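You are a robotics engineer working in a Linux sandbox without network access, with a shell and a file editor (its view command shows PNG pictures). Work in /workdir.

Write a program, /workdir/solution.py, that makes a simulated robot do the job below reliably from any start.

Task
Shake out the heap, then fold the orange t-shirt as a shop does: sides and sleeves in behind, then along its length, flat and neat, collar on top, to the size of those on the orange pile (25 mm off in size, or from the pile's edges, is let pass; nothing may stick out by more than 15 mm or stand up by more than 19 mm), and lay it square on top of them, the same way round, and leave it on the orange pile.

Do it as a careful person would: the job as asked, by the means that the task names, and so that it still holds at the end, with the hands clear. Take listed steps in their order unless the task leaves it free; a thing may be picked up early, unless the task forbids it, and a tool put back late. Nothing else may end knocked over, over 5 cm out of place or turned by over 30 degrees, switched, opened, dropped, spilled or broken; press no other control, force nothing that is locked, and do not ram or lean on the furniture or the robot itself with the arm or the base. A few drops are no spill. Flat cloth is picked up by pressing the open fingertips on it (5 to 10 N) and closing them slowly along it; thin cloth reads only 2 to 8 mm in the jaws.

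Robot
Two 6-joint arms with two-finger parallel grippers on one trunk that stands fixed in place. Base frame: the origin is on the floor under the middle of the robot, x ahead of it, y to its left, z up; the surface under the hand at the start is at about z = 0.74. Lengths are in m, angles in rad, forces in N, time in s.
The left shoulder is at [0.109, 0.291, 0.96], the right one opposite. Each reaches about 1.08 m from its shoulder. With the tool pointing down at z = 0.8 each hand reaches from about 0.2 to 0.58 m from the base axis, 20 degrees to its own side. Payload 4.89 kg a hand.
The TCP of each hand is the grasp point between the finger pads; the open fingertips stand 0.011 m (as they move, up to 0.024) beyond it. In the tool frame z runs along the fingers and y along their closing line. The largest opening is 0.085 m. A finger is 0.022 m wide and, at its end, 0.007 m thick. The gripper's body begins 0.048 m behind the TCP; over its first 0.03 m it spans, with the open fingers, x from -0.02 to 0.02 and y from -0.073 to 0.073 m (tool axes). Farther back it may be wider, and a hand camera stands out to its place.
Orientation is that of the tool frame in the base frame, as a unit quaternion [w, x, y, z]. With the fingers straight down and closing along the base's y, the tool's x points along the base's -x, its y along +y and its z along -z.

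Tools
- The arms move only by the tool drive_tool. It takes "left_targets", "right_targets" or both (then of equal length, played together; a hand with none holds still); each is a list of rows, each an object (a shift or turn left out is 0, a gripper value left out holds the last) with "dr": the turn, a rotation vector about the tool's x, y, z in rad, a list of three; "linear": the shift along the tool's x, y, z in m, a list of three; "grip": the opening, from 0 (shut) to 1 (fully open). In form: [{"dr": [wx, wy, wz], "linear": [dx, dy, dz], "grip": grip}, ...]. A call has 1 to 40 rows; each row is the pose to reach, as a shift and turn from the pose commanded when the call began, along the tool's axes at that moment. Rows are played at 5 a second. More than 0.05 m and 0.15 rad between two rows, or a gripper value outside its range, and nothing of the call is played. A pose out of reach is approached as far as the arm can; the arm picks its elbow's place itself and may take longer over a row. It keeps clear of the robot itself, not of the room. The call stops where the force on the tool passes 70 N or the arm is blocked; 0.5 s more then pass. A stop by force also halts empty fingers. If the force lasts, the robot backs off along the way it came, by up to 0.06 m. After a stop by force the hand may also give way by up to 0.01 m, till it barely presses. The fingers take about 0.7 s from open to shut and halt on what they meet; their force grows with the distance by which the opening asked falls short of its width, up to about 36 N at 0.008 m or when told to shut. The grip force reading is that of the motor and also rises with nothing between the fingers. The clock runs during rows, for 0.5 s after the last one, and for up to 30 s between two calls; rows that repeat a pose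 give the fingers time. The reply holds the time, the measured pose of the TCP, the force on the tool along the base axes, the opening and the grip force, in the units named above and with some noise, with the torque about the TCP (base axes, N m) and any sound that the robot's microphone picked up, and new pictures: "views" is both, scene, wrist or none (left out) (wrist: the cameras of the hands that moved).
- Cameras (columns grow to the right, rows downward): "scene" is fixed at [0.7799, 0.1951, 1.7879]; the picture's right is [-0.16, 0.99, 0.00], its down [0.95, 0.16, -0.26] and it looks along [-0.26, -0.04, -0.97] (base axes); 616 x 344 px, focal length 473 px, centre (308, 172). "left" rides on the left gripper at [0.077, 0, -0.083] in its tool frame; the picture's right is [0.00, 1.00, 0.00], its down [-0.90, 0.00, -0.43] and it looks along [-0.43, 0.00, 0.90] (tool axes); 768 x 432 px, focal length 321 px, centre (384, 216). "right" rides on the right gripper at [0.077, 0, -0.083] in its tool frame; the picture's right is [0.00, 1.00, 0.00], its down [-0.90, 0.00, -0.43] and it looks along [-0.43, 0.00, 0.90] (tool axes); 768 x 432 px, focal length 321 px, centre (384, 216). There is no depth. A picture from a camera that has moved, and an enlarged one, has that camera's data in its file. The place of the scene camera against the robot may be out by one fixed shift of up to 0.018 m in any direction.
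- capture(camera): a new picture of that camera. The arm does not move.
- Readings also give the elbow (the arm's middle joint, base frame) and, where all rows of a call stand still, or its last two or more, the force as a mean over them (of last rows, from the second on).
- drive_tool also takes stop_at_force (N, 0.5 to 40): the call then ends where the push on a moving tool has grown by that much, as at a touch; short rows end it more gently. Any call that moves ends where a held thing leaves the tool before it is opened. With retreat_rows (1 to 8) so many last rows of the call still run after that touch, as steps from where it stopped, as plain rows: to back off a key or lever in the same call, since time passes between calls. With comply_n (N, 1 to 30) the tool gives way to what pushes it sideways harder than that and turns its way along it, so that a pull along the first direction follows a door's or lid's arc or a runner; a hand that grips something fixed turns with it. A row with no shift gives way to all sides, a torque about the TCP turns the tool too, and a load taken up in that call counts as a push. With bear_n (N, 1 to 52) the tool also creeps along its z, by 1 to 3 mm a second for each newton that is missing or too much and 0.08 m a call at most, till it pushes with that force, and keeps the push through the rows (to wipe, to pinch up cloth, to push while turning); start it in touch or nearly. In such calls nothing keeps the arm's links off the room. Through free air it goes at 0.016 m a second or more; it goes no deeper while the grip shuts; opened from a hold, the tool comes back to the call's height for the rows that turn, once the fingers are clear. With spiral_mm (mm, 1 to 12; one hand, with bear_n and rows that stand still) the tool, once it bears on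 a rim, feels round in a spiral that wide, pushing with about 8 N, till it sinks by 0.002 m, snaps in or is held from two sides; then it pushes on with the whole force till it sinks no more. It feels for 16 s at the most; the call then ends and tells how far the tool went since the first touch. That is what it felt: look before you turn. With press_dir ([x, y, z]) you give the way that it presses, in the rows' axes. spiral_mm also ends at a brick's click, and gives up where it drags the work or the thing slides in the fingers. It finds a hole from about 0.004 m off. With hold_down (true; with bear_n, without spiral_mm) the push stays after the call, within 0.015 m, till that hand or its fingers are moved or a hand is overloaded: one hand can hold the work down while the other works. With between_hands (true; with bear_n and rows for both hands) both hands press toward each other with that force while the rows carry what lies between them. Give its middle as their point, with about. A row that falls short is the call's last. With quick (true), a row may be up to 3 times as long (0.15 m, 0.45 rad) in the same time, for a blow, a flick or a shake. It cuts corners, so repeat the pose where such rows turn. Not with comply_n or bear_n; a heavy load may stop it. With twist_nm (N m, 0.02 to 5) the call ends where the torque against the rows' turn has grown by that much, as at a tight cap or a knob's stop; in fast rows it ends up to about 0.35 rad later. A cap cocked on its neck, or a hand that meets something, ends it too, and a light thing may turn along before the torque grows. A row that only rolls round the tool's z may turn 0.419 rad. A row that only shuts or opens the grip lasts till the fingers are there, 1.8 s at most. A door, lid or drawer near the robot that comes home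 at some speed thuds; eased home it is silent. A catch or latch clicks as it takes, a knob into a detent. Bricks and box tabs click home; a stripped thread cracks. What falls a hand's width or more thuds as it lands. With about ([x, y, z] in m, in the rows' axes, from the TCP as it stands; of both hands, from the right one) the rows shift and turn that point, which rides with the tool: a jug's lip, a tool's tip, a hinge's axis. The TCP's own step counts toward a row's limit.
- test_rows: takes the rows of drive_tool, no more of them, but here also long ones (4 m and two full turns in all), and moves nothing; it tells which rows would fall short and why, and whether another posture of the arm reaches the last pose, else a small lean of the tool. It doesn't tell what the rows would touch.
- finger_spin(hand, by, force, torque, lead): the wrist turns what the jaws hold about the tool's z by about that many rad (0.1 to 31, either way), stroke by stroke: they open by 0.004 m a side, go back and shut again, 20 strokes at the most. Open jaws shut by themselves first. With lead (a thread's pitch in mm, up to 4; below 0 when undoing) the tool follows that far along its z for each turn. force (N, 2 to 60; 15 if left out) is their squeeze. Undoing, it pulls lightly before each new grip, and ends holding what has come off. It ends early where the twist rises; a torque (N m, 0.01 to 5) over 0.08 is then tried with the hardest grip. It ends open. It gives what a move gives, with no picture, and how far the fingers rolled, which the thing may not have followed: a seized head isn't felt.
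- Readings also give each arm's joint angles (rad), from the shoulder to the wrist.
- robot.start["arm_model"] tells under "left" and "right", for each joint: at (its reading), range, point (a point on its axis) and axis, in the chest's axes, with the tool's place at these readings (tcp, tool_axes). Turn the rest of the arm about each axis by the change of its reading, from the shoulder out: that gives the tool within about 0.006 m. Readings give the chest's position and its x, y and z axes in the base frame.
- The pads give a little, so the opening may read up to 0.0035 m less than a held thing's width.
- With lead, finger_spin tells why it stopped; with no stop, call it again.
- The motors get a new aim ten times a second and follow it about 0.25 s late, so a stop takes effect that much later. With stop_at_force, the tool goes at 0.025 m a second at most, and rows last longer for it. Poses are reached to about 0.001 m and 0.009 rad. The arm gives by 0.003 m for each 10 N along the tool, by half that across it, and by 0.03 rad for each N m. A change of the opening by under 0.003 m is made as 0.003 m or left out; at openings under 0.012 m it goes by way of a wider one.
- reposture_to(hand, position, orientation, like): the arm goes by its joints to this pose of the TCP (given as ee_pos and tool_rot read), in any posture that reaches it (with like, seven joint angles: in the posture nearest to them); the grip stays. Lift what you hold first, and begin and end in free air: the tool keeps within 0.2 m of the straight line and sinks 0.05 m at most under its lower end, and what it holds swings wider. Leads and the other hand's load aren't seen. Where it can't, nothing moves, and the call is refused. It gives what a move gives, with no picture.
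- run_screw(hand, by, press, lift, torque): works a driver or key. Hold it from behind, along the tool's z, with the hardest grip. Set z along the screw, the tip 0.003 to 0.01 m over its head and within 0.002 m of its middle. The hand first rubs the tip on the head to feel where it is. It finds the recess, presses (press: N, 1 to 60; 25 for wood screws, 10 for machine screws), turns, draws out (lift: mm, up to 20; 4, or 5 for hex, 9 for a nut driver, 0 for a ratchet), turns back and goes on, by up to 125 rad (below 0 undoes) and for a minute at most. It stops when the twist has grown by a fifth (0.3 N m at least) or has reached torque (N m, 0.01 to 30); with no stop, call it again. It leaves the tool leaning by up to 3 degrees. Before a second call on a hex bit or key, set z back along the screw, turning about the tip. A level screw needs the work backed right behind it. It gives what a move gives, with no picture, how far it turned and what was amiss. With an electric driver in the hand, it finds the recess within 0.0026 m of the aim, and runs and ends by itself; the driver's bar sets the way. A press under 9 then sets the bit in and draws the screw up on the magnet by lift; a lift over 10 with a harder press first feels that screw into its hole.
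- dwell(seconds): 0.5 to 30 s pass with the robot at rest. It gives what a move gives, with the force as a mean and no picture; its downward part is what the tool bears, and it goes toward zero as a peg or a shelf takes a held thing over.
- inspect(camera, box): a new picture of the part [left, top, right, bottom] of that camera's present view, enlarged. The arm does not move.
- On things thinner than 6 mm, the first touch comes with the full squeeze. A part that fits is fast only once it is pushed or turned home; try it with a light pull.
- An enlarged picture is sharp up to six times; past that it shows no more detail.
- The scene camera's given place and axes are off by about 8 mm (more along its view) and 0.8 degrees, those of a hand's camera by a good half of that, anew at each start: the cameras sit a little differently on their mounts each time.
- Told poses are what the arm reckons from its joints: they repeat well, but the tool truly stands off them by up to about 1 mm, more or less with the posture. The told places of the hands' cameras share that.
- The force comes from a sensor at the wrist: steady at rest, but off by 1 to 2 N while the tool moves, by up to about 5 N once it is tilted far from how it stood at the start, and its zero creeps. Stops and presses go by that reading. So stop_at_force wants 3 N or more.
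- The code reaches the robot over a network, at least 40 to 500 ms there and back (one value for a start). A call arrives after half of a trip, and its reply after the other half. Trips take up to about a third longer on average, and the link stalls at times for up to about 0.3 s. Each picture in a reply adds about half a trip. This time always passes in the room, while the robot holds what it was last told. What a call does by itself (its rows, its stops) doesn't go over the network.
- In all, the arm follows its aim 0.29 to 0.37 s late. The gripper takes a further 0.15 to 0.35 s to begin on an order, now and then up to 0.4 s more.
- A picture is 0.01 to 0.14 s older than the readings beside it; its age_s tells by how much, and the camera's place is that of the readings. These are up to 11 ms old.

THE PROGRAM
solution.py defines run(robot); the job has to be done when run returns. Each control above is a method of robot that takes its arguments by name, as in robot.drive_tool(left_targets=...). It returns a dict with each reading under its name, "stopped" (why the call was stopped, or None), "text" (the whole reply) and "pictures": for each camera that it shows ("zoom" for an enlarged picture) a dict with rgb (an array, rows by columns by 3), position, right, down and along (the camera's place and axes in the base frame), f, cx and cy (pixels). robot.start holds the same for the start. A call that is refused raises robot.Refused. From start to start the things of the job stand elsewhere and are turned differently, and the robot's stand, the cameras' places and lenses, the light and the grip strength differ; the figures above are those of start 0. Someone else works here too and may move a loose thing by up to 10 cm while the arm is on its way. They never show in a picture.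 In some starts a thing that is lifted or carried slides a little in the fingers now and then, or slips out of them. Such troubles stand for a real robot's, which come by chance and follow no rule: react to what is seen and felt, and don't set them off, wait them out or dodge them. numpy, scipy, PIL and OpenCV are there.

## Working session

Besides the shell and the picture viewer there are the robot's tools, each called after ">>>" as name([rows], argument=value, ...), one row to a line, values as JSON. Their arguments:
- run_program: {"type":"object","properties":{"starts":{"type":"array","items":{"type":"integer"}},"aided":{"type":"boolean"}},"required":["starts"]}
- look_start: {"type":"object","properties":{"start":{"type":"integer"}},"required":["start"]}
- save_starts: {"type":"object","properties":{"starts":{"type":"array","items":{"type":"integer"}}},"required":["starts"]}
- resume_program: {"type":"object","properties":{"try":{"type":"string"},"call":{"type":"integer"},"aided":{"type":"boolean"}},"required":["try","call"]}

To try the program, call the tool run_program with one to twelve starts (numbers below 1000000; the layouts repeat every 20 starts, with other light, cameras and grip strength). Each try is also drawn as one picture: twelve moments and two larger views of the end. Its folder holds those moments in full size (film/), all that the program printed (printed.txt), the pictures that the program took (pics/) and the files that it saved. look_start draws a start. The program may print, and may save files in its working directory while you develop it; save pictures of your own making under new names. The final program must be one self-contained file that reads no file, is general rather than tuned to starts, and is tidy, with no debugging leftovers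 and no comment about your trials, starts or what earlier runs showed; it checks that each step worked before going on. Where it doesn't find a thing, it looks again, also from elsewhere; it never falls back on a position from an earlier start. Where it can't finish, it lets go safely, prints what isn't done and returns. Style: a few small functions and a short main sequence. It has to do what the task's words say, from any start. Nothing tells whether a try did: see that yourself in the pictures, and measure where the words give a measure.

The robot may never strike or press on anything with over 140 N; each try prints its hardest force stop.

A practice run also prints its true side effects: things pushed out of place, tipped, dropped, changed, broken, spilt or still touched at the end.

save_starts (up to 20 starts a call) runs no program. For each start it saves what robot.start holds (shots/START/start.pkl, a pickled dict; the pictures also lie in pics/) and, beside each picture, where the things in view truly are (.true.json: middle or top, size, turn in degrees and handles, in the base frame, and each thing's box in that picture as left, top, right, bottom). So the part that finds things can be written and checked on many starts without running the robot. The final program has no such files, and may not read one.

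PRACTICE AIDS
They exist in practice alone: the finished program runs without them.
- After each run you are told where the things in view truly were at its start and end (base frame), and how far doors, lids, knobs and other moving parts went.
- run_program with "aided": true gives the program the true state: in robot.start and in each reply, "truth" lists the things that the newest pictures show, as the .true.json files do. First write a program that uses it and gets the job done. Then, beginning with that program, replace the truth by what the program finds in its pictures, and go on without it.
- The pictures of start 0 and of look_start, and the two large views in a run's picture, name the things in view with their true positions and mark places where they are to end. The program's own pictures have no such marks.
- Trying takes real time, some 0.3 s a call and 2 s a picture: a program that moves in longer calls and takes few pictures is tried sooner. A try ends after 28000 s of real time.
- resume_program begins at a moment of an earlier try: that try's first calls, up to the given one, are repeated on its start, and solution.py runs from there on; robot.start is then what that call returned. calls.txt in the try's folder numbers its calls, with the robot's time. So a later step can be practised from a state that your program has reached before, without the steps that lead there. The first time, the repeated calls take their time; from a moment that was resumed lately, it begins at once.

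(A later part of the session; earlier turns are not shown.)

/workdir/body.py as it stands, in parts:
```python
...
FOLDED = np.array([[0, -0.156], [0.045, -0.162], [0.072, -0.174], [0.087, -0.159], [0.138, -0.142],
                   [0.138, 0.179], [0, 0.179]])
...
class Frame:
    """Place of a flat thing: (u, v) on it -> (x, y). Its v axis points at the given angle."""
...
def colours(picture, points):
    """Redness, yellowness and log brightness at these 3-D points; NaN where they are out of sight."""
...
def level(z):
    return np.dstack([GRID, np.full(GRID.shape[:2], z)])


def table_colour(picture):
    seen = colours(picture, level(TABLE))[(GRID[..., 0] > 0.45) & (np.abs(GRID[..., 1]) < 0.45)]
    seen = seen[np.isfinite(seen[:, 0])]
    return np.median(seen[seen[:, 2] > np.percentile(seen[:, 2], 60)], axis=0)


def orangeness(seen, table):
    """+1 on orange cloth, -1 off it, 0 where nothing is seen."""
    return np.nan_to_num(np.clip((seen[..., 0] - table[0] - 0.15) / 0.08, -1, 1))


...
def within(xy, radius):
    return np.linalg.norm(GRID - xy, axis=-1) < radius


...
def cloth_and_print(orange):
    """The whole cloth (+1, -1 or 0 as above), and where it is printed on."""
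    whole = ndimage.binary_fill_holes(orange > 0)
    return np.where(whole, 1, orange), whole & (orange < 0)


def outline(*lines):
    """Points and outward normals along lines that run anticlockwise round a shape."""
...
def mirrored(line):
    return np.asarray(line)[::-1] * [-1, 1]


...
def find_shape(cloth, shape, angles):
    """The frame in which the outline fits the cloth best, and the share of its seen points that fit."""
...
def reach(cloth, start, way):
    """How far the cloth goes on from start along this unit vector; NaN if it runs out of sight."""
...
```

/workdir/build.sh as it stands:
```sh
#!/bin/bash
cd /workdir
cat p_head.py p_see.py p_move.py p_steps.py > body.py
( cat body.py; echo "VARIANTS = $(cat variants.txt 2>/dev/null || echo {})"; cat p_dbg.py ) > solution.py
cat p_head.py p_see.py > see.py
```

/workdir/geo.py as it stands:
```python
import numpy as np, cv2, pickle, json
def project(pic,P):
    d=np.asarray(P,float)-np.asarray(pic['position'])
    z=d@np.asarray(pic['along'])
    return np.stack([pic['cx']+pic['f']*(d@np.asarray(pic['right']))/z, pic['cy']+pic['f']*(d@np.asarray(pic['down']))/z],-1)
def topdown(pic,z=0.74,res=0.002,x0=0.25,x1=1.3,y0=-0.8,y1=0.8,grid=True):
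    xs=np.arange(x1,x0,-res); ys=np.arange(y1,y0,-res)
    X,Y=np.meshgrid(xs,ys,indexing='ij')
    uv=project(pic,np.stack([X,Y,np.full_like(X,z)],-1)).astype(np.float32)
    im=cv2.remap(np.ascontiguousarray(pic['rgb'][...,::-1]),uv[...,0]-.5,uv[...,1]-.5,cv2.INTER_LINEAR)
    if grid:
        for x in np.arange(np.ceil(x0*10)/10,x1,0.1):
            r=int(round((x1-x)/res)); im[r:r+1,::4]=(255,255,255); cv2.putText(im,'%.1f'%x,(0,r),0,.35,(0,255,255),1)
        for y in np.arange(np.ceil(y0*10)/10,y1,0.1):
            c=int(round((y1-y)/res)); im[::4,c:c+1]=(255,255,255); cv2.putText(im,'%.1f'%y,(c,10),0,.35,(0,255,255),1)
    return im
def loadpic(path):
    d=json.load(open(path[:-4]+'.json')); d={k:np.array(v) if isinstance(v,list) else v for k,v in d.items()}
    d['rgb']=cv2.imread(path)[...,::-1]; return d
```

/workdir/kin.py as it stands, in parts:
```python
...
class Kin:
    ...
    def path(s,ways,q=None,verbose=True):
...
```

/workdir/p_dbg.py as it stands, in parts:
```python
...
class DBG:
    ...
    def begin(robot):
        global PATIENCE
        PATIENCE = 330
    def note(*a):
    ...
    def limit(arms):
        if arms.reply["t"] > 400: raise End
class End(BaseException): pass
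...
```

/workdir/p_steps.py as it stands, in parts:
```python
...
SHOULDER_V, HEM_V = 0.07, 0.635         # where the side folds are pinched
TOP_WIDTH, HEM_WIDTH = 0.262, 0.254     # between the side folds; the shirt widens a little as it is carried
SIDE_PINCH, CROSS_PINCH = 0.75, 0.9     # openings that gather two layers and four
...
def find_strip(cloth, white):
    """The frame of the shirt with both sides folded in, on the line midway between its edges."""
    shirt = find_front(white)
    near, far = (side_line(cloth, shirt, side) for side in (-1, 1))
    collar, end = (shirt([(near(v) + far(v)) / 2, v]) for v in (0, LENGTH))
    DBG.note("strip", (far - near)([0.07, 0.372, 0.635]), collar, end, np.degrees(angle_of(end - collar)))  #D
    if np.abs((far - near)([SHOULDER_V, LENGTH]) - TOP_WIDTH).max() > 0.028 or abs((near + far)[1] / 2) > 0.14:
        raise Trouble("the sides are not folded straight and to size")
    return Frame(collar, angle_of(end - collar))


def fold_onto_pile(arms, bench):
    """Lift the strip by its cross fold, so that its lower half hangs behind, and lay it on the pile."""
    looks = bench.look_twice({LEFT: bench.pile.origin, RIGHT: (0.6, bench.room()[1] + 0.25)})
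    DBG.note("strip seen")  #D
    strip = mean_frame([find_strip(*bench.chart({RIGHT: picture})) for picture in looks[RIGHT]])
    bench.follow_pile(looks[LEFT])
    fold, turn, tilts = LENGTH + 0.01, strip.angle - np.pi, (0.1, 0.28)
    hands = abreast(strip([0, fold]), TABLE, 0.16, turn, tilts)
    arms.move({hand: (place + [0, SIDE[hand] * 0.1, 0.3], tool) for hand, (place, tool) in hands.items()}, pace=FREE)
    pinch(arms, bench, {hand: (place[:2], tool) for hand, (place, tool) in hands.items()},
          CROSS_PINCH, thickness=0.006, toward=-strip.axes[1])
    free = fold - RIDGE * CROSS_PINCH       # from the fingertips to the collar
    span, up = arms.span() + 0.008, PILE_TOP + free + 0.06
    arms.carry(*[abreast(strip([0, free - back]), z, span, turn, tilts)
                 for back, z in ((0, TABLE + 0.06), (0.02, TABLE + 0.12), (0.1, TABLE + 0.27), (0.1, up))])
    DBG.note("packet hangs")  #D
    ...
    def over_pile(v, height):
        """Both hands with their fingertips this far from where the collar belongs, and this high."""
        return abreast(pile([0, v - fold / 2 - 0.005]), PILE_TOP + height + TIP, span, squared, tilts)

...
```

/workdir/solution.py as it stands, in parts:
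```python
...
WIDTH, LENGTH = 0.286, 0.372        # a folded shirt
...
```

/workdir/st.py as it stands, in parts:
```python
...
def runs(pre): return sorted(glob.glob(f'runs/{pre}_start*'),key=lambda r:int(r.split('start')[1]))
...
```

View /workdir/v/b.png

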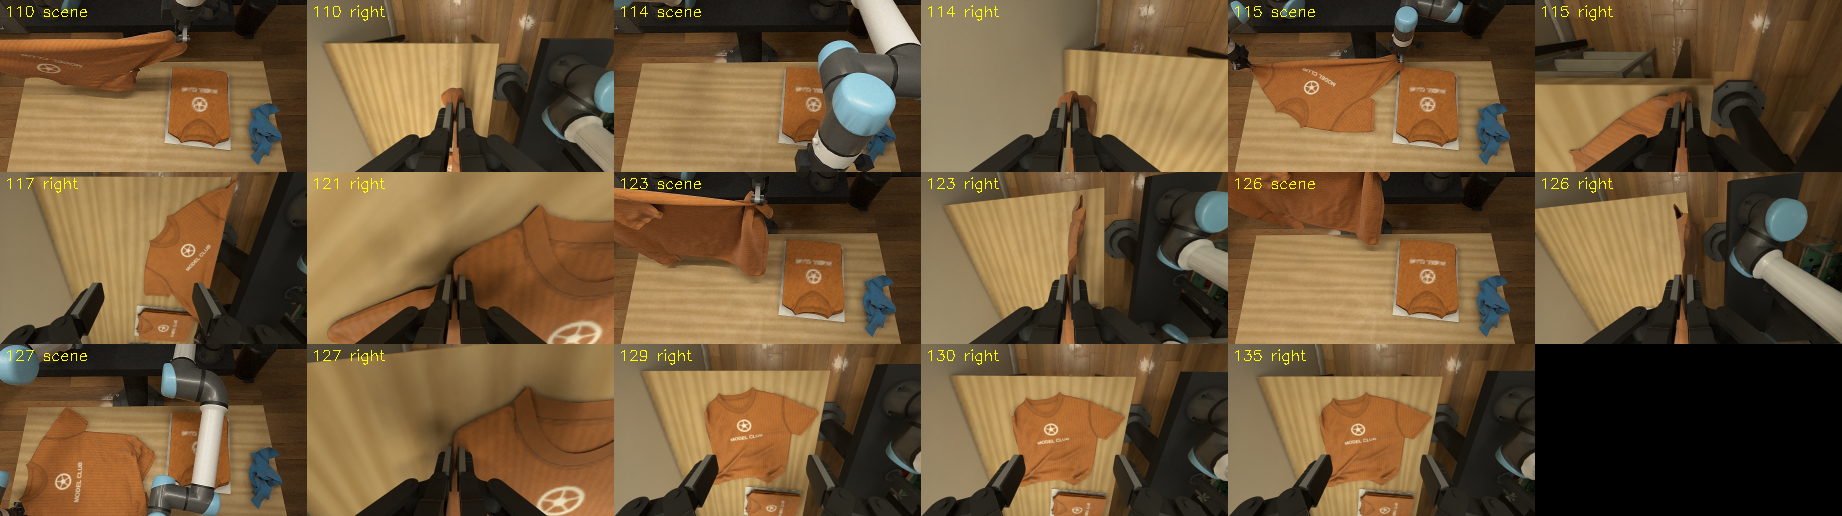

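View /workdir/v/a.png

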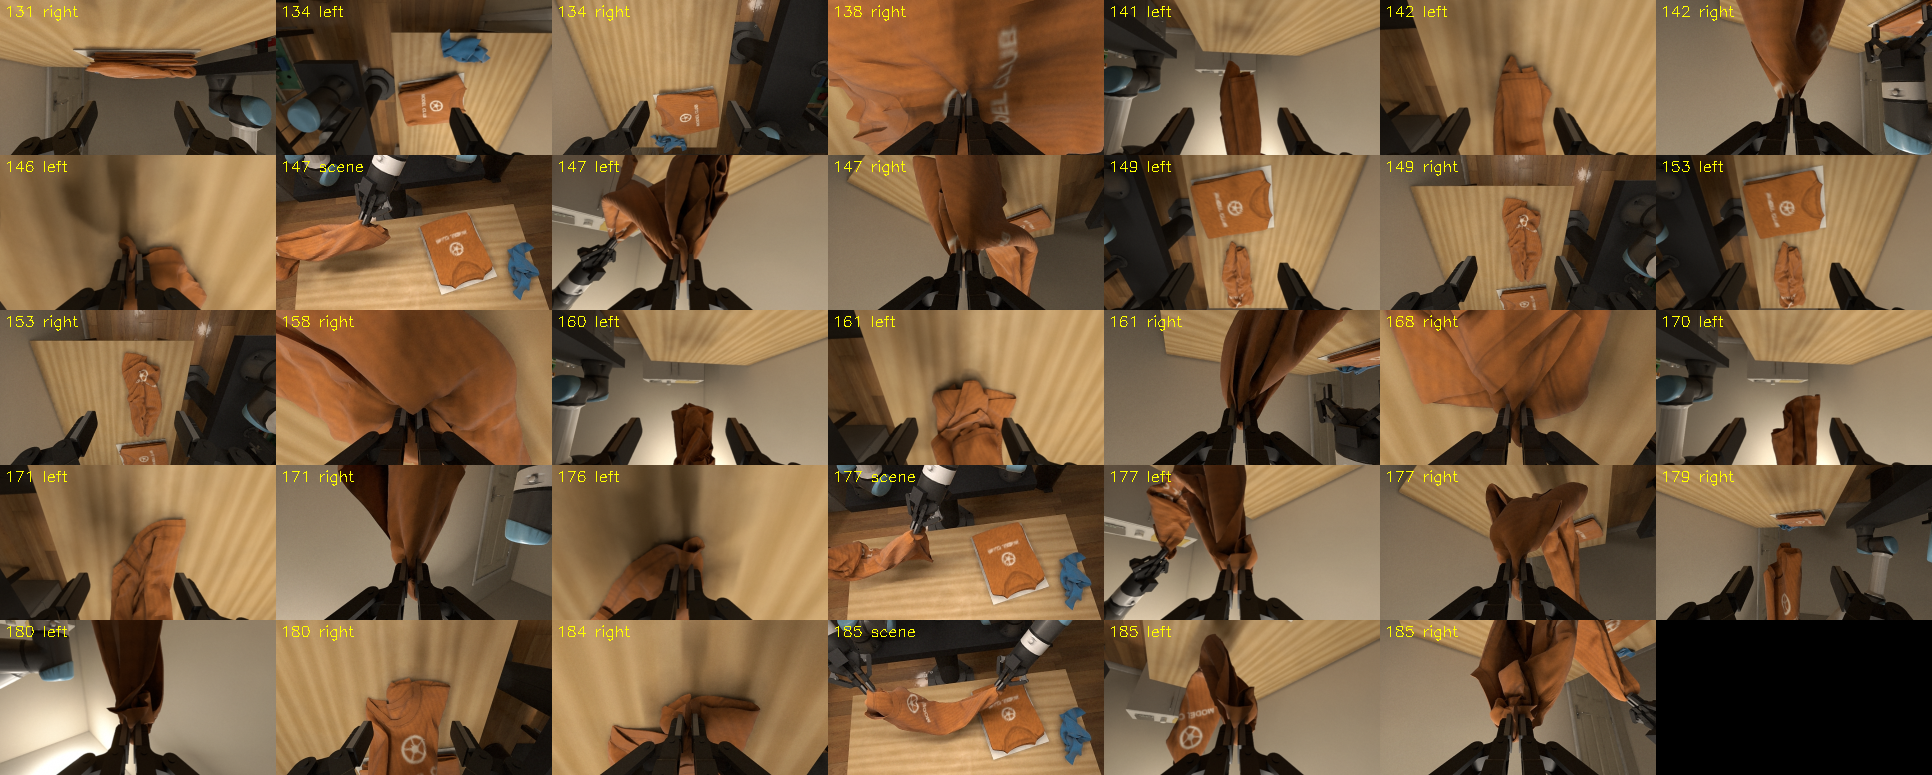

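```bash
cd /workdir && cat > weak.py <<'E'
import sys,re,glob,numpy as np
from st import runs
H=[]
for pre in sys.argv[1:]:
  for r in runs(pre):
    cur={'l':None,'r':None}
    for l in open(r+'/log.txt'):
        if not l.startswith('['): continue
        g=re.findall(r'g([\d.-]+)/([\d-]+)',l)
        for h,(a,b) in zip('lr',g):
            a,b=float(a),float(b)
            if .8<a<20:
                if cur[h] is None: cur[h]=[]
                cur[h].append((a,b))
            elif cur[h] is not None:
                H.append((r[5:],h,cur[h],a<=.8)); cur[h]=None
print(len(H),'holds; slips',sum(x[3] for x in H))
for r,h,c,slip in H:
    if slip: print('SLIP',r,h,c[:2],c[-3:],len(c))
W=[x for x in H if len(x[2])>2]
f1=np.array([x[2][1][1] for x in W]); print('force after lift hist',np.histogram(f1,[0,3,6,10,15,20,25,30,35,50]))
for r,h,c,slip in W:
    if c[1][1]<15: 
        u=[c[0]]+[y for x,y in zip(c,c[1:]) if abs(x[0]-y[0])>.3 or abs(x[1]-y[1])>3]
        print(r,h,len(c),u,'SLIP' if slip else '')
E
python weak.py 013 014 015 | cut -c1-170 | head -120
```

```text
458 holds; slips 3
SLIP 013_start3 r [(4.2, 5.0), (3.4, 5.0)] [(4.2, 5.0), (3.4, 5.0)] 2
SLIP 015_start204 l [(7.7, 7.0), (6.8, 5.0)] [(7.7, 7.0), (6.8, 5.0), (6.8, 4.0)] 3
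SLIP 015_start204 r [(8.4, 16.0), (7.9, 15.0)] [(8.4, 16.0), (7.9, 15.0), (6.8, 10.0)] 3
force after lift hist (array([ 2, 43, 44, 26, 37, 76, 42, 71, 95]), array([ 0,  3,  6, 10, 15, 20, 25, 30, 35, 50]))
013_start0 r 11 [(6.7, 6.0), (6.1, 5.0)] 
013_start0 l 21 [(6.7, 7.0)] 
013_start0 r 10 [(5.7, 6.0), (5.3, 4.0), (5.7, 5.0)] 
013_start1 l 10 [(6.8, 7.0), (6.4, 6.0)] 
013_start1 r 18 [(6.4, 3.0), (4.4, 31.0)] 
013_start1 r 9 [(4.8, 6.0), (4.4, 5.0), (4.8, 5.0)] 
013_start1 l 7 [(4.4, 8.0)] 
013_start2 r 9 [(4.6, 9.0), (4.2, 9.0), (4.6, 9.0)] 
013_start3 r 10 [(7.6, 7.0), (7.2, 6.0)] 
013_start3 l 28 [(6.8, 6.0), (5.7, 3.0), (4.2, 29.0)] 
013_start5 r 18 [(5.9, 3.0), (5.6, 3.0), (4.0, 23.0)] 
013_start5 l 15 [(8.3, 14.0), (7.9, 12.0), (7.6, 11.0), (6.9, 10.0)] 
013_start7 l 20 [(8.4, 8.0), (8.1, 7.0), (7.6, 7.0), (8.1, 6.0)] 
013_start7 r 8 [(5.9, 4.0), (5.1, 2.0), (3.5, 22.0)] 
013_start7 r 10 [(4.3, 8.0)] 
013_start7 r 7 [(4.9, 7.0), (4.3, 6.0), (4.1, 22.0)] 
013_start8 r 9 [(5.2, 5.0), (4.8, 3.0), (5.2, 4.0), (4.8, 4.0)] 
013_start12 r 11 [(6.1, 3.0), (5.7, 3.0), (3.6, 21.0)] 
013_start12 l 20 [(6.7, 6.0), (6.3, 5.0), (4.4, 20.0), (4.8, 20.0), (4.4, 21.0)] 
013_start12 r 8 [(6.3, 4.0), (5.7, 3.0)] 
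013_start15 l 20 [(7.9, 8.0), (7.3, 5.0), (6.8, 4.0), (7.3, 4.0)] 
013_start15 l 8 [(4.4, 9.0), (4.0, 7.0), (4.8, 9.0)] 
013_start16 r 14 [(6.8, 7.0), (6.1, 5.0), (4.2, 34.0), (3.4, 35.0)] 
013_start16 l 10 [(4.2, 14.0), (4.6, 10.0), (4.2, 10.0)] 
013_start17 l 7 [(4.4, 10.0), (4.0, 8.0), (4.4, 10.0)] 
013_start17 r 7 [(5.1, 7.0), (4.7, 6.0), (5.1, 7.0)] 
014_start102 r 8 [(7.5, 16.0), (6.7, 14.0)] 
014_start102 l 18 [(6.7, 4.0), (4.1, 30.0)] 
014_start102 r 17 [(4.3, 7.0)] 
014_start103 l 26 [(6.0, 8.0), (5.6, 6.0), (5.2, 5.0), (3.2, 43.0)] 
014_start103 r 17 [(5.2, 7.0), (4.8, 5.0)] 
014_start103 l 8 [(4.4, 12.0), (4.0, 12.0), (4.4, 12.0)] 
014_start103 r 8 [(4.8, 8.0), (4.4, 7.0), (4.8, 9.0)] 
014_start105 l 25 [(4.7, 9.0)] 
014_start105 l 10 [(4.7, 11.0)] 
014_start105 l 7 [(4.7, 10.0), (5.3, 10.0)] 
014_start105 r 7 [(4.7, 9.0)] 
014_start106 r 10 [(7.3, 4.0), (6.4, 3.0), (4.5, 26.0), (3.9, 26.0)] 
014_start106 l 20 [(6.4, 12.0), (5.9, 12.0), (5.3, 26.0)] 
014_start108 r 18 [(5.9, 15.0), (5.6, 14.0)] 
014_start108 r 17 [(7.9, 4.0), (7.6, 3.0), (4.3, 21.0)] 
014_start109 r 16 [(4.9, 7.0), (4.3, 6.0), (2.3, 33.0)] 
014_start109 r 9 [(4.3, 6.0)] 
014_start109 r 10 [(6.1, 7.0), (5.5, 5.0)] 
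014_start110 r 8 [(8.0, 13.0), (7.6, 13.0), (7.2, 13.0)] 
014_start110 l 24 [(5.7, 15.0), (5.3, 14.0), (4.9, 13.0)] 
014_start110 r 15 [(6.5, 5.0), (5.3, 3.0)] 
014_start110 r 18 [(7.2, 5.0), (6.8, 5.0)] 
014_start110 l 10 [(5.7, 5.0), (5.3, 4.0)] 
014_start110 l 7 [(4.9, 5.0), (4.6, 4.0), (4.9, 4.0)] 
014_start111 l 21 [(6.8, 9.0)] 
014_start111 r 9 [(5.8, 5.0), (5.0, 4.0), (3.6, 33.0)] 
014_start111 r 9 [(5.0, 8.0)] 
014_start112 r 8 [(8.3, 13.0)] 
014_start112 l 10 [(7.3, 10.0), (6.8, 8.0)] 
014_start112 l 17 [(6.5, 4.0), (4.4, 32.0)] 
014_start112 r 10 [(5.7, 6.0), (4.7, 4.0), (3.6, 32.0)] 
014_start112 l 7 [(3.9, 7.0), (4.4, 8.0)] 
014_start113 r 7 [(6.4, 5.0), (5.6, 3.0)] 
014_start113 r 10 [(4.8, 6.0)] 
014_start115 l 22 [(6.0, 9.0), (5.5, 6.0), (6.0, 7.0)] 
014_start115 r 9 [(4.4, 5.0)] 
014_start115 l 7 [(4.4, 10.0)] 
014_start118 r 10 [(5.3, 6.0), (3.3, 37.0)] 
014_start118 r 10 [(5.0, 8.0), (4.3, 6.0), (5.0, 7.0)] 
014_start118 l 8 [(4.3, 10.0)] 
015_start200 r 10 [(4.4, 9.0)] 
015_start200 r 15 [(3.9, 12.0)] 
015_start200 l 19 [(7.6, 7.0), (6.4, 3.0), (3.9, 32.0)] 
015_start200 r 7 [(4.8, 5.0), (4.4, 4.0)] 
015_start200 r 9 [(5.3, 6.0), (4.8, 5.0)] 
015_start200 l 22 [(8.7, 16.0), (8.0, 14.0), (7.6, 12.0), (4.8, 4.0), (3.2, 33.0)] 
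015_start201 l 9 [(5.3, 8.0), (4.8, 8.0)] 
015_start203 l 10 [(6.8, 8.0), (6.0, 6.0), (4.0, 21.0)] 
015_start203 l 25 [(4.0, 6.0), (3.6, 5.0)] 
015_start203 r 21 [(6.0, 3.0), (5.2, 2.0)] 
015_start203 r 9 [(4.8, 6.0), (4.4, 5.0)] 
015_start204 r 7 [(6.4, 5.0), (5.5, 3.0), (6.4, 5.0)] 
015_start204 l 3 [(7.7, 7.0), (6.8, 5.0)] SLIP
015_start204 r 5 [(7.9, 9.0), (7.3, 7.0), (6.8, 5.0)] 
015_start204 l 10 [(6.8, 10.0), (5.9, 8.0), (4.8, 32.0)] 
015_start206 r 9 [(4.4, 12.0)] 
015_start206 r 9 [(4.4, 6.0)] 
015_start206 l 9 [(3.9, 12.0)] 
015_start208 l 21 [(6.0, 6.0), (5.6, 4.0), (4.0, 38.0)] 
015_start208 r 8 [(5.2, 6.0), (4.8, 6.0)] 
015_start208 r 10 [(4.4, 11.0), (4.0, 10.0), (4.4, 11.0)] 
015_start209 r 9 [(5.1, 8.0), (4.3, 5.0)] 
015_start209 r 10 [(5.9, 7.0)] 
015_start210 l 18 [(4.4, 5.0)] 
015_start210 r 16 [(5.2, 6.0), (4.8, 4.0), (3.7, 38.0)] 
015_start210 l 21 [(5.2, 7.0), (4.8, 6.0)] 
015_start210 l 10 [(4.4, 12.0)] 
015_start210 r 10 [(4.8, 11.0), (4.4, 10.0)] 
015_start213 r 14 [(5.6, 6.0)] 
015_start213 l 15 [(5.6, 8.0)] 
015_start213 l 22 [(5.3, 6.0), (4.8, 5.0), (5.3, 5.0)] 
015_start213 r 10 [(4.5, 13.0)] 
015_start214 l 10 [(7.6, 8.0), (7.2, 6.0), (4.4, 42.0)] 
015_start214 r 17 [(7.2, 10.0), (6.8, 9.0), (6.4, 5.0), (6.0, 5.0), (4.0, 43.0)] 
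015_start214 l 21 [(4.4, 7.0)] 
015_start214 l 28 [(6.8, 12.0), (6.4, 11.0), (6.0, 10.0)] 
015_start218 l 18 [(5.3, 10.0)] 
015_start218 r 16 [(5.6, 8.0)] 
015_start218 r 9 [(5.3, 7.0), (4.7, 5.0), (4.3, 5.0), (4.7, 5.0)] 
015_start218 l 10 [(5.3, 10.0), (4.7, 9.0), (4.0, 38.0)] 
015_start218 r 10 [(4.3, 10.0)] 
015_start218 l 8 [(5.3, 7.0), (4.7, 5.0), (5.3, 6.0)] 
015_start218 l 5 [(8.1, 15.0), (7.1, 14.0)] 
015_start219 l 23 [(7.9, 10.0), (7.2, 6.0), (6.7, 6.0)] 
015_start219 l 21 [(7.9, 12.0), (7.2, 10.0)] 
015_start219 l 10 [(4.8, 8.0), (4.3, 7.0), (4.8, 7.0)] 
015_start219 r 10 [(5.5, 6.0)] 
015_start219 l 16 [(6.5, 13.0), (6.0, 12.0)] 
015_start219 r 21 [(5.3, 4.0), (4.8, 3.0), (3.1, 31.0)] 
```

```bash
cd /workdir && cat > edges.py <<'E'
import sys
from tags import *
import body as P
from body import *
P.DBG=type('D',(),{'note':staticmethod(lambda *a:None),'save':staticmethod(lambda *a:None)})
def looks(r):
    """pairs of left pictures taken by look_twice, and side views"""
    fs=sorted(glob.glob(r+'/pics/*_left.json')); out=[]
    J=[(int(os.path.basename(f)[:3]),json.load(open(f))) for f in fs]
    for (n,a),(m,b) in zip(J,J[1:]):
        if m==n+1 and a['along'][2]<-.85 and b['along'][2]<-.85 and a['along'][1]<-.3 and b['along'][1]>.3 and a['position'][2]>1.3: out.append((n,m))
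    return out
if __name__=='__main__':
  rows=[]
  for pre in sys.argv[1:]:
    for r in runs(pre):
      s=r.split('start')[1]
      th=json.load(open(f'shots/{int(s)%20}/pics/000_scene.true.json'))['things']
      B=Frame(th[0]['top'][:2],np.radians(th[0]['yaw']+270))
      L=lambda n,h='left':loadpic(f'{r}/pics/{n:03d}_{h}.png')
      tb=table_colour(L(1)); LK=looks(r)
      def cl(n,z): return cloth_and_print(orangeness(colours(L(n),level(z)),tb))
      F=[find_shape(cl(n,.78)[0]*within(B.origin,.31),outline(FOLDED,mirrored(FOLDED)),B.angle+np.radians(np.arange(-6,7,2)))[0] for n in LK[0]]
      for pair in LK[1:]:
        if os.path.exists(f'{r}/pics/{pair[0]:03d}_right.png'): continue
        # F[k] is where the top pile shirt (u -3, v +5, +0.8 deg from the board) appears in look k
        c=[cl(n,.80) for n in pair]; VS=[-.13,-.1,-.05,0,.08,.15]
        far=[reach(c[0][0],F[0]([0,v]),F[0].axes[0])-.003 for v in VS]; near=[reach(c[1][0],F[1]([0,v]),-F[1].axes[0])+.003 for v in VS]
        ends=[np.mean([[reach(c[k][0],F[k]([u,0]),sg*F[k].axes[1])+sg*.005 for u in us] for k in (0,1)],0) for sg,us in ((-1,(-.072,0,.072)),(1,(-.1,0,.1)))]
        I=lambda x:np.int32(1000*np.nan_to_num(x)).tolist()
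        print(pre,s,'near',I(near),'far',I(far),'collar',I(ends[0]),'fold',I(ends[1])); rows.append([near,far])
  print(np.round(1000*np.nanmean(rows,0)),np.round(1000*np.nanstd(rows,0)))
E
python edges.py 014 015
```

```text
014 102 near [164, 161, 155, 152, 140, 140] far [152, 150, 153, 151, 146, 139] collar [182, 168, 178] fold [194, 193, 191]
014 103 near [144, 162, 153, 141, 138, 138] far [152, 150, 156, 139, 137, 136] collar [156, 154, 162] fold [200, 197, 0]
014 105 near [151, 149, 146, 139, 136, 135] far [148, 150, 155, 150, 142, 134] collar [177, 165, 175] fold [187, 193, 194]
014 106 near [163, 162, 158, 154, 147, 141] far [144, 145, 145, 145, 139, 137] collar [182, 162, 175] fold [195, 194, 191]Traceback (most recent call last):
  File "/workdir/edges.py", line 23, in <module>
    F=[find_shape(cl(n,.78)[0]*within(B.origin,.31),outline(FOLDED,mirrored(FOLDED)),B.angle+np.radians(np.arange(-6,7,2)))[0] for n in LK[0]]
                                                                                                                                        ~~^^^
IndexError: list index out of range
```

```bash
cd /workdir && python - <<'E'
import glob,json,os,numpy as np
for f in sorted(glob.glob('runs/014_start108/pics/00*_left.json')):
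    a=json.load(open(f)); print(f[-13:],np.round(a['position'],2),np.round(a['along'],2))
E
sed -i "s/if m==n+1 and a\['along'\]\[2\]<-.85 and b\['along'\]\[2\]<-.85/if m==n+1 and a['along'][2]<-.8 and b['along'][2]<-.8/" edges.py; python edges.py 014 015
```

```text
000_left.json [0.46 0.27 1.19] [ 0.43 -0.   -0.9 ]
001_left.json [0.6  0.5  1.33] [-0.   -0.43 -0.9 ]
002_left.json [0.6  0.48 1.33] [ 0.   -0.43 -0.9 ]
003_left.json [0.57 0.43 1.33] [-0.   -0.42 -0.91]
005_left.json [0.57 0.12 1.33] [ 0.03  0.43 -0.9 ]
008_left.json [0.6  0.43 1.33] [ 0.   -0.43 -0.9 ]
014 102 near [164, 161, 155, 152, 140, 140] far [152, 150, 153, 151, 146, 139] collar [182, 168, 178] fold [194, 193, 191]
014 103 near [144, 162, 153, 141, 138, 138] far [152, 150, 156, 139, 137, 136] collar [156, 154, 162] fold [200, 197, 0]
014 105 near [151, 149, 146, 139, 136, 135] far [148, 150, 155, 150, 142, 134] collar [177, 165, 175] fold [187, 193, 194]
014 106 near [163, 162, 158, 154, 147, 141] far [144, 145, 145, 145, 139, 137] collar [182, 162, 175] fold [195, 194, 191]Traceback (most recent call last):
  File "/workdir/edges.py", line 23, in <module>
    F=[find_shape(cl(n,.78)[0]*within(B.origin,.31),outline(FOLDED,mirrored(FOLDED)),B.angle+np.radians(np.arange(-6,7,2)))[0] for n in LK[0]]
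                                                                                                                                        ~~^^^
IndexError: list index out of range
```

```bash
cd /workdir && sed -i "s/if m==n+1 and/if m<=n+2 and/" edges.py; python edges.py 014 015
```

```text
014 102 near [164, 161, 155, 152, 140, 140] far [152, 150, 153, 151, 146, 139] collar [182, 168, 178] fold [194, 193, 191]
014 103 near [146, 162, 154, 142, 140, 140] far [154, 153, 159, 142, 142, 141] collar [155, 154, 162] fold [200, 197, 0]
014 105 near [152, 150, 148, 141, 138, 138] far [149, 151, 156, 151, 143, 135] collar [177, 165, 174] fold [188, 193, 195]
014 106 near [158, 158, 154, 152, 145, 140] far [149, 150, 149, 148, 141, 139] collar [185, 163, 174] fold [193, 193, 192]
014 109 near [163, 169, 165, 158, 151, 142] far [144, 143, 156, 154, 147, 140] collar [168, 160, 179] fold [198, 193, 196]
014 110 near [150, 148, 143, 141, 140, 127] far [151, 152, 148, 140, 138, 132] collar [183, 168, 177] fold [184, 184, 182]
014 111 near [129, 133, 132, 134, 0, 142] far [137, 145, 140, 137, 137, 132] collar [148, 142, 147] fold [169, 177, 177]
014 112 near [156, 152, 145, 139, 138, 139] far [146, 144, 154, 149, 138, 135] collar [180, 170, 178] fold [187, 190, 192]
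014 115 near [146, 144, 139, 139, 139, 140] far [165, 175, 173, 161, 140, 133] collar [178, 168, 170] fold [181, 185, 188]
014 118 near [166, 165, 156, 147, 141, 141] far [151, 164, 166, 157, 142, 141] collar [170, 155, 163] fold [199, 201, 195]
015 201 near [148, 147, 147, 142, 139, 139] far [135, 135, 135, 134, 137, 132] collar [169, 150, 162] fold [192, 194, 191]
015 203 near [156, 159, 159, 155, 145, 140] far [156, 156, 151, 141, 143, 140] collar [175, 167, 185] fold [199, 198, 0]
015 204 near [175, 170, 163, 154, 141, 141] far [159, 156, 149, 140, 142, 137] collar [170, 160, 178] fold [196, 196, 0]
015 206 near [152, 150, 146, 142, 139, 139] far [135, 135, 139, 141, 139, 136] collar [169, 155, 167] fold [193, 196, 196]
015 208 near [142, 143, 142, 141, 141, 141] far [150, 144, 139, 140, 141, 137] collar [178, 164, 173] fold [197, 196, 0]
015 209 near [149, 147, 143, 139, 138, 138] far [147, 145, 140, 136, 138, 0] collar [176, 159, 174] fold [183, 187, 192]
015 210 near [153, 152, 148, 142, 138, 138] far [144, 144, 139, 135, 137, 0] collar [161, 149, 157] fold [193, 196, 193]
015 213 near [172, 166, 159, 158, 141, 143] far [148, 149, 144, 142, 144, 143] collar [180, 166, 164] fold [194, 193, 195]
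015 218 near [174, 173, 165, 157, 143, 142] far [152, 153, 141, 139, 143, 142] collar [163, 162, 168] fold [0, 196, 197]
015 219 near [170, 173, 164, 154, 139, 139] far [142, 149, 152, 154, 143, 134] collar [166, 151, 165] fold [197, 196, 0]
[[156. 156. 151. 146. 141. 139.]
 [148. 150. 149. 145. 141. 137.]] [[12. 11.  9.  7.  3.  3.]
 [ 7.  9. 10.  8.  3.  4.]]
```

```bash
cd /workdir && sed -n '/^STRIP\|^SHOULDER_V/,/^# -.*checking/p' old_steps_013.py | grep -v '#D$'; python fin2.py 013 all 3; grep -h "^# strip \[" runs/013_*/log.txt runs/014_*/log.txt | cut -c1-32 | paste - - - - 
```

```text
SHOULDER_V, HEM_V = 0.07, 0.635     # where the side folds are pinched
TOP_WIDTH, HEM_WIDTH = 0.27, 0.26
SIDE_PINCH, CROSS_PINCH = 0.75, 0.9     # openings that gather two layers and four


def find_front(white):
    shirt = find_print(white)
    if shirt is None or abs(shirt.angle - np.pi / 2) > 0.5:
        raise Trouble("the shirt does not lie face up with its collar to the right")
    return shirt


def pinch_fold_line(arms, bench, shirt, u_top, u_hem, side):
    """Pinch the shirt a little way in from its shoulder and from its hem."""
    top, hem = shirt([u_top, SHOULDER_V]), shirt([u_hem, HEM_V])
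    way = unit(hem - top)
    top = top + way * np.nan_to_num(0.13 - reach(bench.cloth, top + 0.1 * way, -way))
    top = top + way * max(0, bench.right + 0.022 - top[1])
    hem = hem + way * np.fmin(0, reach(bench.cloth, hem - 0.1 * way, way) - 0.135)
    pinch(arms, {hand: (bench.ground(xy), inward(hand, angle_of(way) - np.pi / 2))
                 for hand, xy in ((LEFT, hem), (RIGHT, top))}, SIDE_PINCH, toward=[side, 0])


def fold_near_side(arms, bench, open_side):
    """Lift the shirt by the near fold line and lay it down again over the side that hangs from it."""
    bench.survey()
    shirt = find_front(bench.white)
    middle = side_line(bench.cloth, shirt, open_side, 0.38, 0.59)(HEM_V) - open_side * HEM_CORNER[0]
    pinch_fold_line(arms, bench, shirt, -TOP_WIDTH / 2, middle - HEM_WIDTH / 2, side=1)
    x, y = bench.room() + np.array([RIDGE * SIDE_PINCH - 0.005, SHOULDER_V])
    hang_between(arms, arms.span(), 0.51, y)
    tauten(arms)
    draw_out(arms, bench, 0.51, x + 0.485, x, y, 0.032)
    let_go(arms, HANDS, [-1, 0])


def fold_far_side(arms, bench):
    """Turn the far fold line up like a page until its side hangs free, and lay it back over that side."""
    bench.survey()
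    shirt = find_front(bench.white)
    near = side_line(bench.cloth, shirt, -1, 0.08, 0.59)
    pinch_fold_line(arms, bench, shirt, near(SHOULDER_V) + TOP_WIDTH, near(HEM_V) + HEM_WIDTH, side=-1)
    tauten(arms)
    held, width = arms.shifted(HANDS, 0), TOP_WIDTH - RIDGE * SIDE_PINCH
    across = heading(angle_of(arms.at(LEFT) - arms.at(RIGHT)) - np.pi / 2)

    def page(*path):
        """Stations at these distances and heights from the near fold."""
        return [{hand: pose(hand, place[:2] + (u - width) * across, place[2] + z - 0.015, tool)
                 for hand, (place, tool) in held.items()} for u, z in path]

    arms.carry(*page(*[(width - 0.006) * heading(angle) for angle in (0.2, 0.56, 0.98, 1.36)]), rest=1, views="both")
    arms.carry(*page((0.052, width - 0.04), (width - 0.015, 0.025), (width + 0.01, 0.007)), views="both")
    let_go(arms, HANDS, across)


def find_strip(cloth, white):
    """The frame of the shirt with both sides folded in, on the line midway between its edges."""
    shirt = find_front(white)
    near, far = (side_line(cloth, shirt, side, 0.08, 0.59) for side in (-1, 1))
    collar, end = (shirt([(near(v) + far(v)) / 2, v]) for v in (0, LENGTH))
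    return Frame(collar, angle_of(end - collar))


def fold_onto_pile(arms, bench):
    """Lift the strip by its cross fold, so that its lower half hangs behind, and lay it on the pile."""
    looks = bench.look_twice({LEFT: bench.pile.origin, RIGHT: (0.6, bench.room()[1] + 0.25)})
    bench.find_pile(looks[LEFT])
    strip = mean_frame([find_strip(*bench.chart({RIGHT: picture})) for picture in looks[RIGHT]])
    way, span, turn, tilts = strip.axes[1], DBG.span, strip.angle - np.pi, (0.1, 0.28)
    hands = abreast(strip([0, LENGTH]), TABLE + 0.003, span, turn, tilts)
    arms.move({hand: (place + [0, SIDE[hand] * 0.1, 0.3], tool) for hand, (place, tool) in hands.items()}, pace=FREE)
    pinch(arms, hands, CROSS_PINCH, toward=-way)
    free = LENGTH - RIDGE * CROSS_PINCH     # from the fingertips to the collar
    span, up = arms.span() + 0.008, PILE_TOP + free + 0.06
    arms.carry(*[abreast(strip([0, free - back]), z, span, turn, tilts)
                 for back, z in ((0, TABLE + 0.06), (0.02, TABLE + 0.12), (0.1, TABLE + 0.27), (0.1, up))], views="both")
    pile, squared = bench.pile, bench.pile.angle - np.pi

    def over_pile(v, height, roll=0.0):
        """Both hands with their fingertips at this v and height."""
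        return abreast(pile([0, v - LENGTH / 2 + TIP * np.sin(roll)]), PILE_TOP + height + TIP * np.cos(roll),
                       span, squared, tilts, roll)

    arms.carry(abreast((strip([0, free]) + pile([0, -0.2])) / 2, up, span, (turn + squared) / 2, tilts),
               over_pile(-0.01, free + 0.036), rest=3, views="both")
    arms.carry(over_pile(-0.01, free), over_pile(0.035, free - 0.038), over_pile(0.175, free - 0.173, DBG.roll / 2),
               over_pile(free - 0.04, 0.044, DBG.roll), over_pile(free + 0.006, 0.016, DBG.roll), views="both")
    let_go(arms, HANDS, pile.axes[1])


def check_pile(arms, bench):


def run(robot):
    arms = Arms(robot)
    bench = Bench(arms)
    for attempt in range(3):
        try:
            if attempt and not any(map(arms.holds, HANDS)):
                bench.survey()
            shirt = shake_out(arms, bench)
            lay_flat(arms, bench, shirt)
            fold_near_side(arms, bench, -shirt.mirror)
            fold_far_side(arms, bench)
            fold_onto_pile(arms, bench)
            check_pile(arms, bench)
            return
        except (Trouble, robot.Refused) as trouble:
    print("The shirt is not folded.")


0 top 0.825 corners [[-128, 174], [-151, -142], [129, -139], [117, 181]] neck [-21, -155] hem [[65, -111, 800], [-54, -107, 798]]
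1 top 0.821 corners [[117, 185], [-128, 180], [-159, -138], [140, -133]] neck [-14, -154] hem [[43, -110, 793], [-50, -129, 799]]
4 top 0.824 corners [[116, 187], [-129, 187], [-141, -132], [161, -120]] neck [-2, -152] hem [[88, -112, 789], [-104, -115, 792]]
7 top 0.83 corners [[114, 186], [-137, 168], [-150, -140], [145, -139]] neck [6, -144] hem [[41, -95, 811], [-43, -106, 799]]
16 top 0.824 corners [[-136, 169], [-160, -150], [146, -148], [127, 168]] neck [-14, -176] hem [[120, -146, 794], [-55, -114, 796]]
17 top 0.827 corners [[114, 179], [-133, 176], [-140, -134], [146, -130]] neck [-6, -151] hem [[13, -107, 795], [-72, -130, 794]]
# strip [0.273 0.272 0.271] [ 0.	# strip [0.276 0.271 0.266] [ 0.	# strip [0.271 0.258 0.247] [ 0.	# strip [0.274 0.257 0.242] [ 0.
# strip [0.28  0.279 0.278] [ 0.	# strip [0.284 0.277 0.271] [ 0.	# strip [0.268 0.273 0.277] [ 0.	# strip [0.272 0.27  0.269] [ 0.
# strip [0.255 0.251 0.248] [ 0.	# strip [0.257 0.248 0.24 ] [ 0.	# strip [0.262 0.269 0.274] [ 0.	# strip [0.266 0.266 0.265] [ 0.
# strip [0.276 0.265 0.255] [ 0.	# strip [0.279 0.264 0.251] [ 0.	# strip [0.271 0.255 0.241] [ 0.	# strip [0.273 0.254 0.239] [ 0.
# strip [0.269 0.268 0.268] [ 0.	# strip [0.272 0.267 0.262] [ 0.	# strip [0.283 0.255 0.231] [ 0.	# strip [0.286 0.248 0.216] [ 0.
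# strip [0.264 0.267 0.269] [ 0.	# strip [0.267 0.265 0.263] [ 0.	# strip [0.258 0.269 0.278] [ 0.	# strip [0.261 0.266 0.271] [ 0.
# strip [0.259 0.266 0.272] [ 0.	# strip [0.257 0.266 0.273] [ 0.	# strip [0.271 0.267 0.264] [ 0.	# strip [0.272 0.267 0.262] [ 0.
# strip [0.262 0.267 0.271] [ 0.	# strip [0.266 0.264 0.263] [ 0.	# strip [0.257 0.255 0.254] [ 0.	# strip [0.261 0.252 0.245] [ 0.
# strip [0.268 0.268 0.269] [ 0.	# strip [0.271 0.266 0.261] [ 0.	# strip [0.26  0.267 0.274] [ 0.	# strip [0.262 0.265 0.268] [ 0.
```

View /workdir/v/a.png

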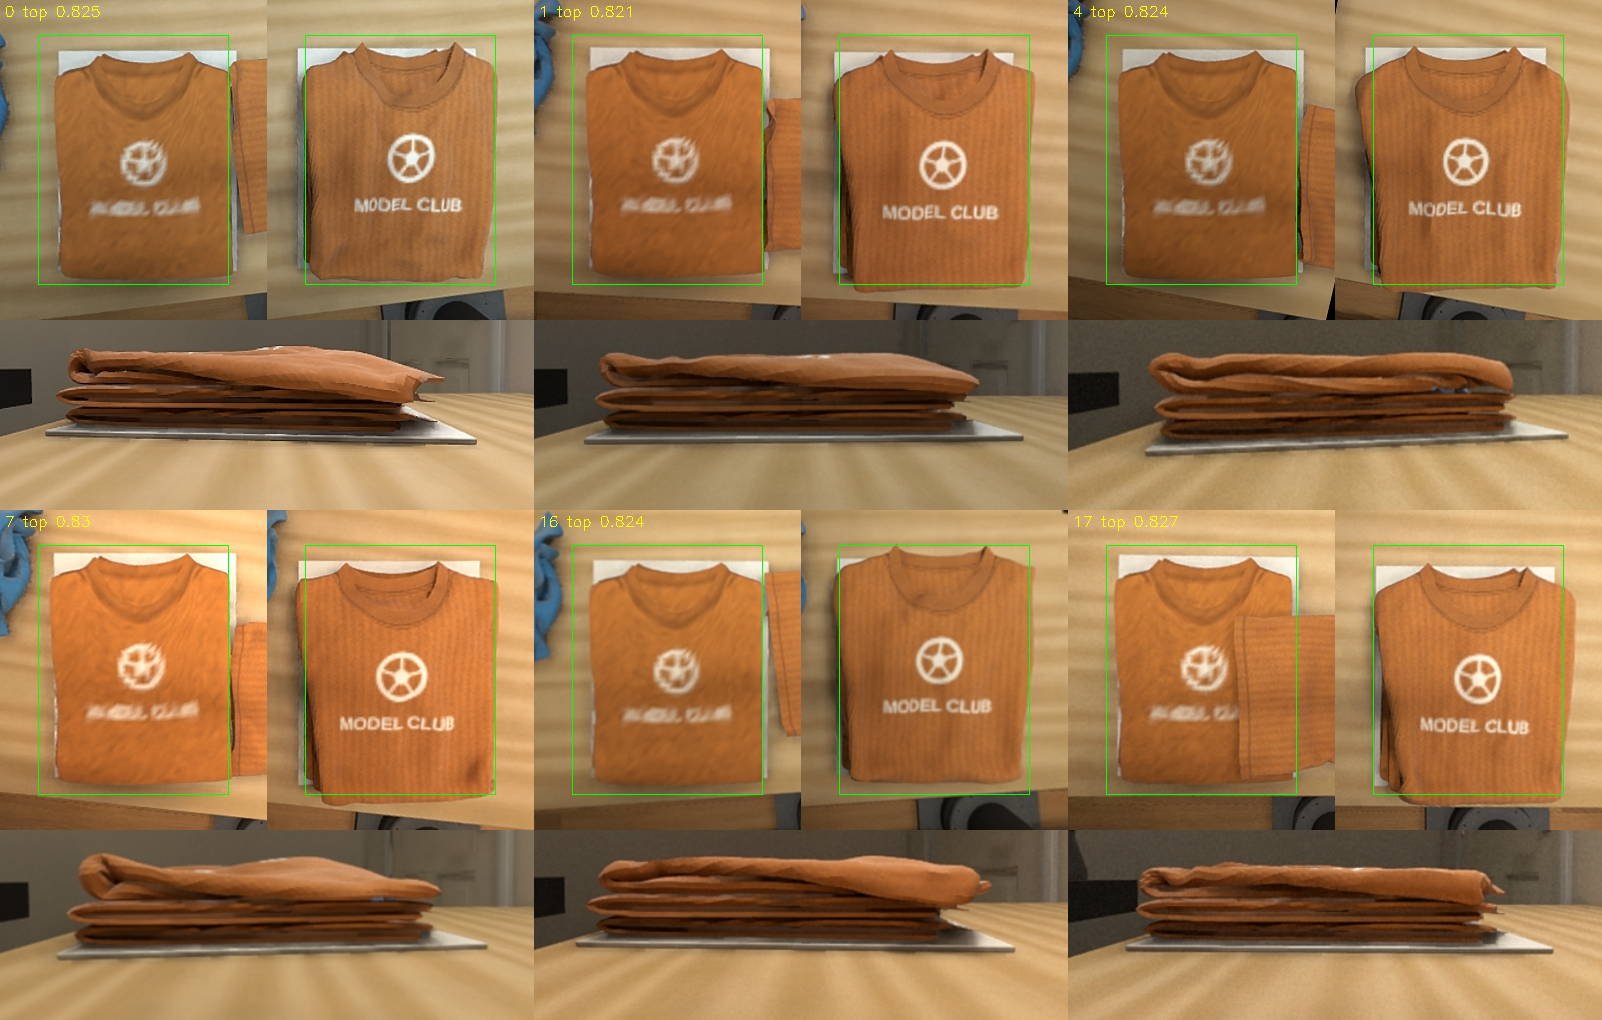

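```bash
cd /workdir && python hem.py 014; python hem.py 013 2>&1 | tail -8; cat variants.txt; grep -n "VARIANTS" p_dbg.py keep_013.py | head
```

```text
102 | strip  hem u [73, -51] slv [71, -62] c [-129, 109]| packet hem u [177, 202] slv [258, 226] v [928, 823, 857, 859]| final hem u [101, -63] slv [19, 28] c [-154, 153]
103 | strip  hem u [45, -135] slv [38, -38] c [-149, 140]| packet hem u [169, 215] slv [240, 185] v [823, 679, 735, 765]| final hem u [66, -117] slv [-30, 7] c [-159, 149]
105 | strip  hem u [64, -55] slv [80, -51] c [-133, 136]| packet hem u [203, 233] slv [260, 228] v [935, 791, 841, 838]| final hem u [108, -71] slv [12, 18] c [-150, 149]
106 | strip  hem u [107, -81] slv [76, -68] c [-113, 129]| packet hem u [231, 237] slv [219, 255] v [890, 746, 786, 800]| final hem u [102, -75] slv [-4, 7] c [-153, 143]
109 | strip  hem u [70, -64] slv [64, -47] c [-124, 119]| packet hem u [146, 222] slv [178, 182] v [820, 699, 748, 757]| final hem u [81, -88] slv [-12, -15] c [-158, 143]
110 | strip  hem u [54, -47] slv [65, -39] c [-133, 117]| packet hem u [146, 218] slv [196, 220] v [829, 726, 746, 755]| final hem u [105, -61] slv [-3, 18] c [-150, 146]
111 | strip  hem u [62, -44] slv [84, -51] c [-133, 129]| packet hem u [213, 192] slv [204, 186] v [220, 120, 189, 202]| final hem u [-564, -720] slv [-644, -628] c [-798, -487]
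112 | strip  hem u [40, -51] slv [79, -39] c [-129, 128]| packet hem u [250, 242] slv [237, 267] v [764, 651, 741, 672]| final hem u [92, -64] slv [43, -16] c [-154, 143]
115 | strip  hem u [117, -30] slv [79, -52] c [-131, 129]| packet hem u [219, 233] slv [227, 243] v [848, 670, 711, 742]| final hem u [160, -59] slv [5, 38] c [-149, 180]
118 | strip  hem u [47, -54] slv [87, -48] c [-119, 121]| packet hem u [264, 261] slv [242, 269] v [793, 662, 718, 697]| final hem u [120, -61] slv [17, 11] c [-161, 133]
0 | strip  hem u [69, -57] slv [77, -53] c [-131, 135]| packet hem u [114, -53] slv [19, 27] v [219, 241, 247, 210]| final hem u [65, -54] slv [6, 22] c [-151, 129]
1 | strip  hem u [7, -43] slv [63, -55] c [-132, 132]| packet hem u [82, -41] slv [13, 20] v [226, 223, 232, 213]| final hem u [43, -50] slv [-4, 3] c [-159, 140]
4 | strip  hem u [22, -38] slv [68, -53] c [-128, 132]| packet hem u [134, -114] slv [14, 23] v [237, 246, 221, 219]| final hem u [88, -104] slv [-4, 17] c [-141, 161]
7 | strip  hem u [-4, -59] slv [66, -71] c [-134, 133]| packet hem u [71, -48] slv [-13, 13] v [237, 226, 241, 211]| final hem u [41, -43] slv [14, -2] c [-150, 145]
16 | strip  hem u [67, -37] slv [78, -61] c [-128, 132]| packet hem u [154, -51] slv [15, 58] v [250, 238, 221, 214]| final hem u [120, -55] slv [-5, 29] c [-160, 146]
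17 | strip  hem u [-6, -57] slv [76, -36] c [-120, 132]| packet hem u [47, -55] slv [11, 5] v [235, 225, 231, 211]| final hem u [13, -72] slv [-9, -13] c [-140, 146]
{}
keep_013.py:720:VARIANTS = {'0.59910.780': {'span': 0.15, 'roll': 0.28, 'side': 0.75}, '0.60860.358': {'span': 0.18, 'roll': 0, 'side': 0.75}, '0.58690.512': {'span': 0.18, 'roll': 0.28, 'side': 0.65}, '0.70340.399': {'span': 0.15, 'roll': 0, 'side': 0.85}, '0.55590.828': {'span': 0.15, 'roll': 0, 'side': 0.65}, '0.65100.600': {'span': 0.18, 'roll': 0.28, 'side': 0.75}, '0.56970.307': {'span': 0.15, 'roll': 0.28, 'side': 0.75}, '0.63950.896': {'span': 0.18, 'roll': 0, 'side': 0.85}, '0.55021.004': {'span': 0.15, 'roll': 0.28, 'side': 0.65}, '0.51320.283': {'span': 0.18, 'roll': 0.28, 'side': 0.85}, '0.58520.440': {'span': 0.18, 'roll': 0, 'side': 0.75}, '0.59880.967': {'span': 0.15, 'roll': 0, 'side': 0.75}}
keep_013.py:727:    TABLE = VARIANTS
```

```bash
cd /workdir && cp solution.py keep_015.py && python - <<'E'
s=open('p_steps.py').read()
s=s.replace("TOP_WIDTH, HEM_WIDTH = 0.262, 0.254     # between the side folds; the shirt widens a little as it is carried",
"TOP_WIDTH, HEM_WIDTH = 0.248, 0.266     # between the side folds; the shoulders widen as the shirt is carried")
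s=s.replace("TABLE, 0.16, turn, tilts)","TABLE, 0.18, turn, tilts)")
s=s.replace("pile([0, v - fold / 2 - 0.005])","pile([0.005, v - fold / 2 - 0.01])")
s=s.replace("np.abs((far - near)([SHOULDER_V, LENGTH]) - TOP_WIDTH).max() > 0.028","np.abs((far - near)([SHOULDER_V, LENGTH]) - (TOP_WIDTH + HEM_WIDTH) / 2).max() > 0.028")
open('p_steps.py','w').write(s)
d=open('p_dbg.py').read()
d=d.replace("PATIENCE = 330","PATIENCE = 100").replace('> 400: raise End','> 170: raise End')
open('p_dbg.py','w').write(d)
E
./build.sh; diff keep_015.py solution.py; python -c "import solution"
```

```text
659c659
< TOP_WIDTH, HEM_WIDTH = 0.262, 0.254     # between the side folds; the shirt widens a little as it is carried
---
> TOP_WIDTH, HEM_WIDTH = 0.248, 0.266     # between the side folds; the shoulders widen as the shirt is carried
723c723
<     if np.abs((far - near)([SHOULDER_V, LENGTH]) - TOP_WIDTH).max() > 0.028 or abs((near + far)[1] / 2) > 0.14:
---
>     if np.abs((far - near)([SHOULDER_V, LENGTH]) - (TOP_WIDTH + HEM_WIDTH) / 2).max() > 0.028 or abs((near + far)[1] / 2) > 0.14:
735c735
<     hands = abreast(strip([0, fold]), TABLE, 0.16, turn, tilts)
---
>     hands = abreast(strip([0, fold]), TABLE, 0.18, turn, tilts)
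748c748
<         return abreast(pile([0, v - fold / 2 - 0.005]), PILE_TOP + height + TIP, span, squared, tilts)
---
>         return abreast(pile([0.005, v - fold / 2 - 0.01]), PILE_TOP + height + TIP, span, squared, tilts)
836c836
<         PATIENCE = 330
---
>         PATIENCE = 100
856c856
<         if arms.reply["t"] > 400: raise End
---
>         if arms.reply["t"] > 170: raise End
```

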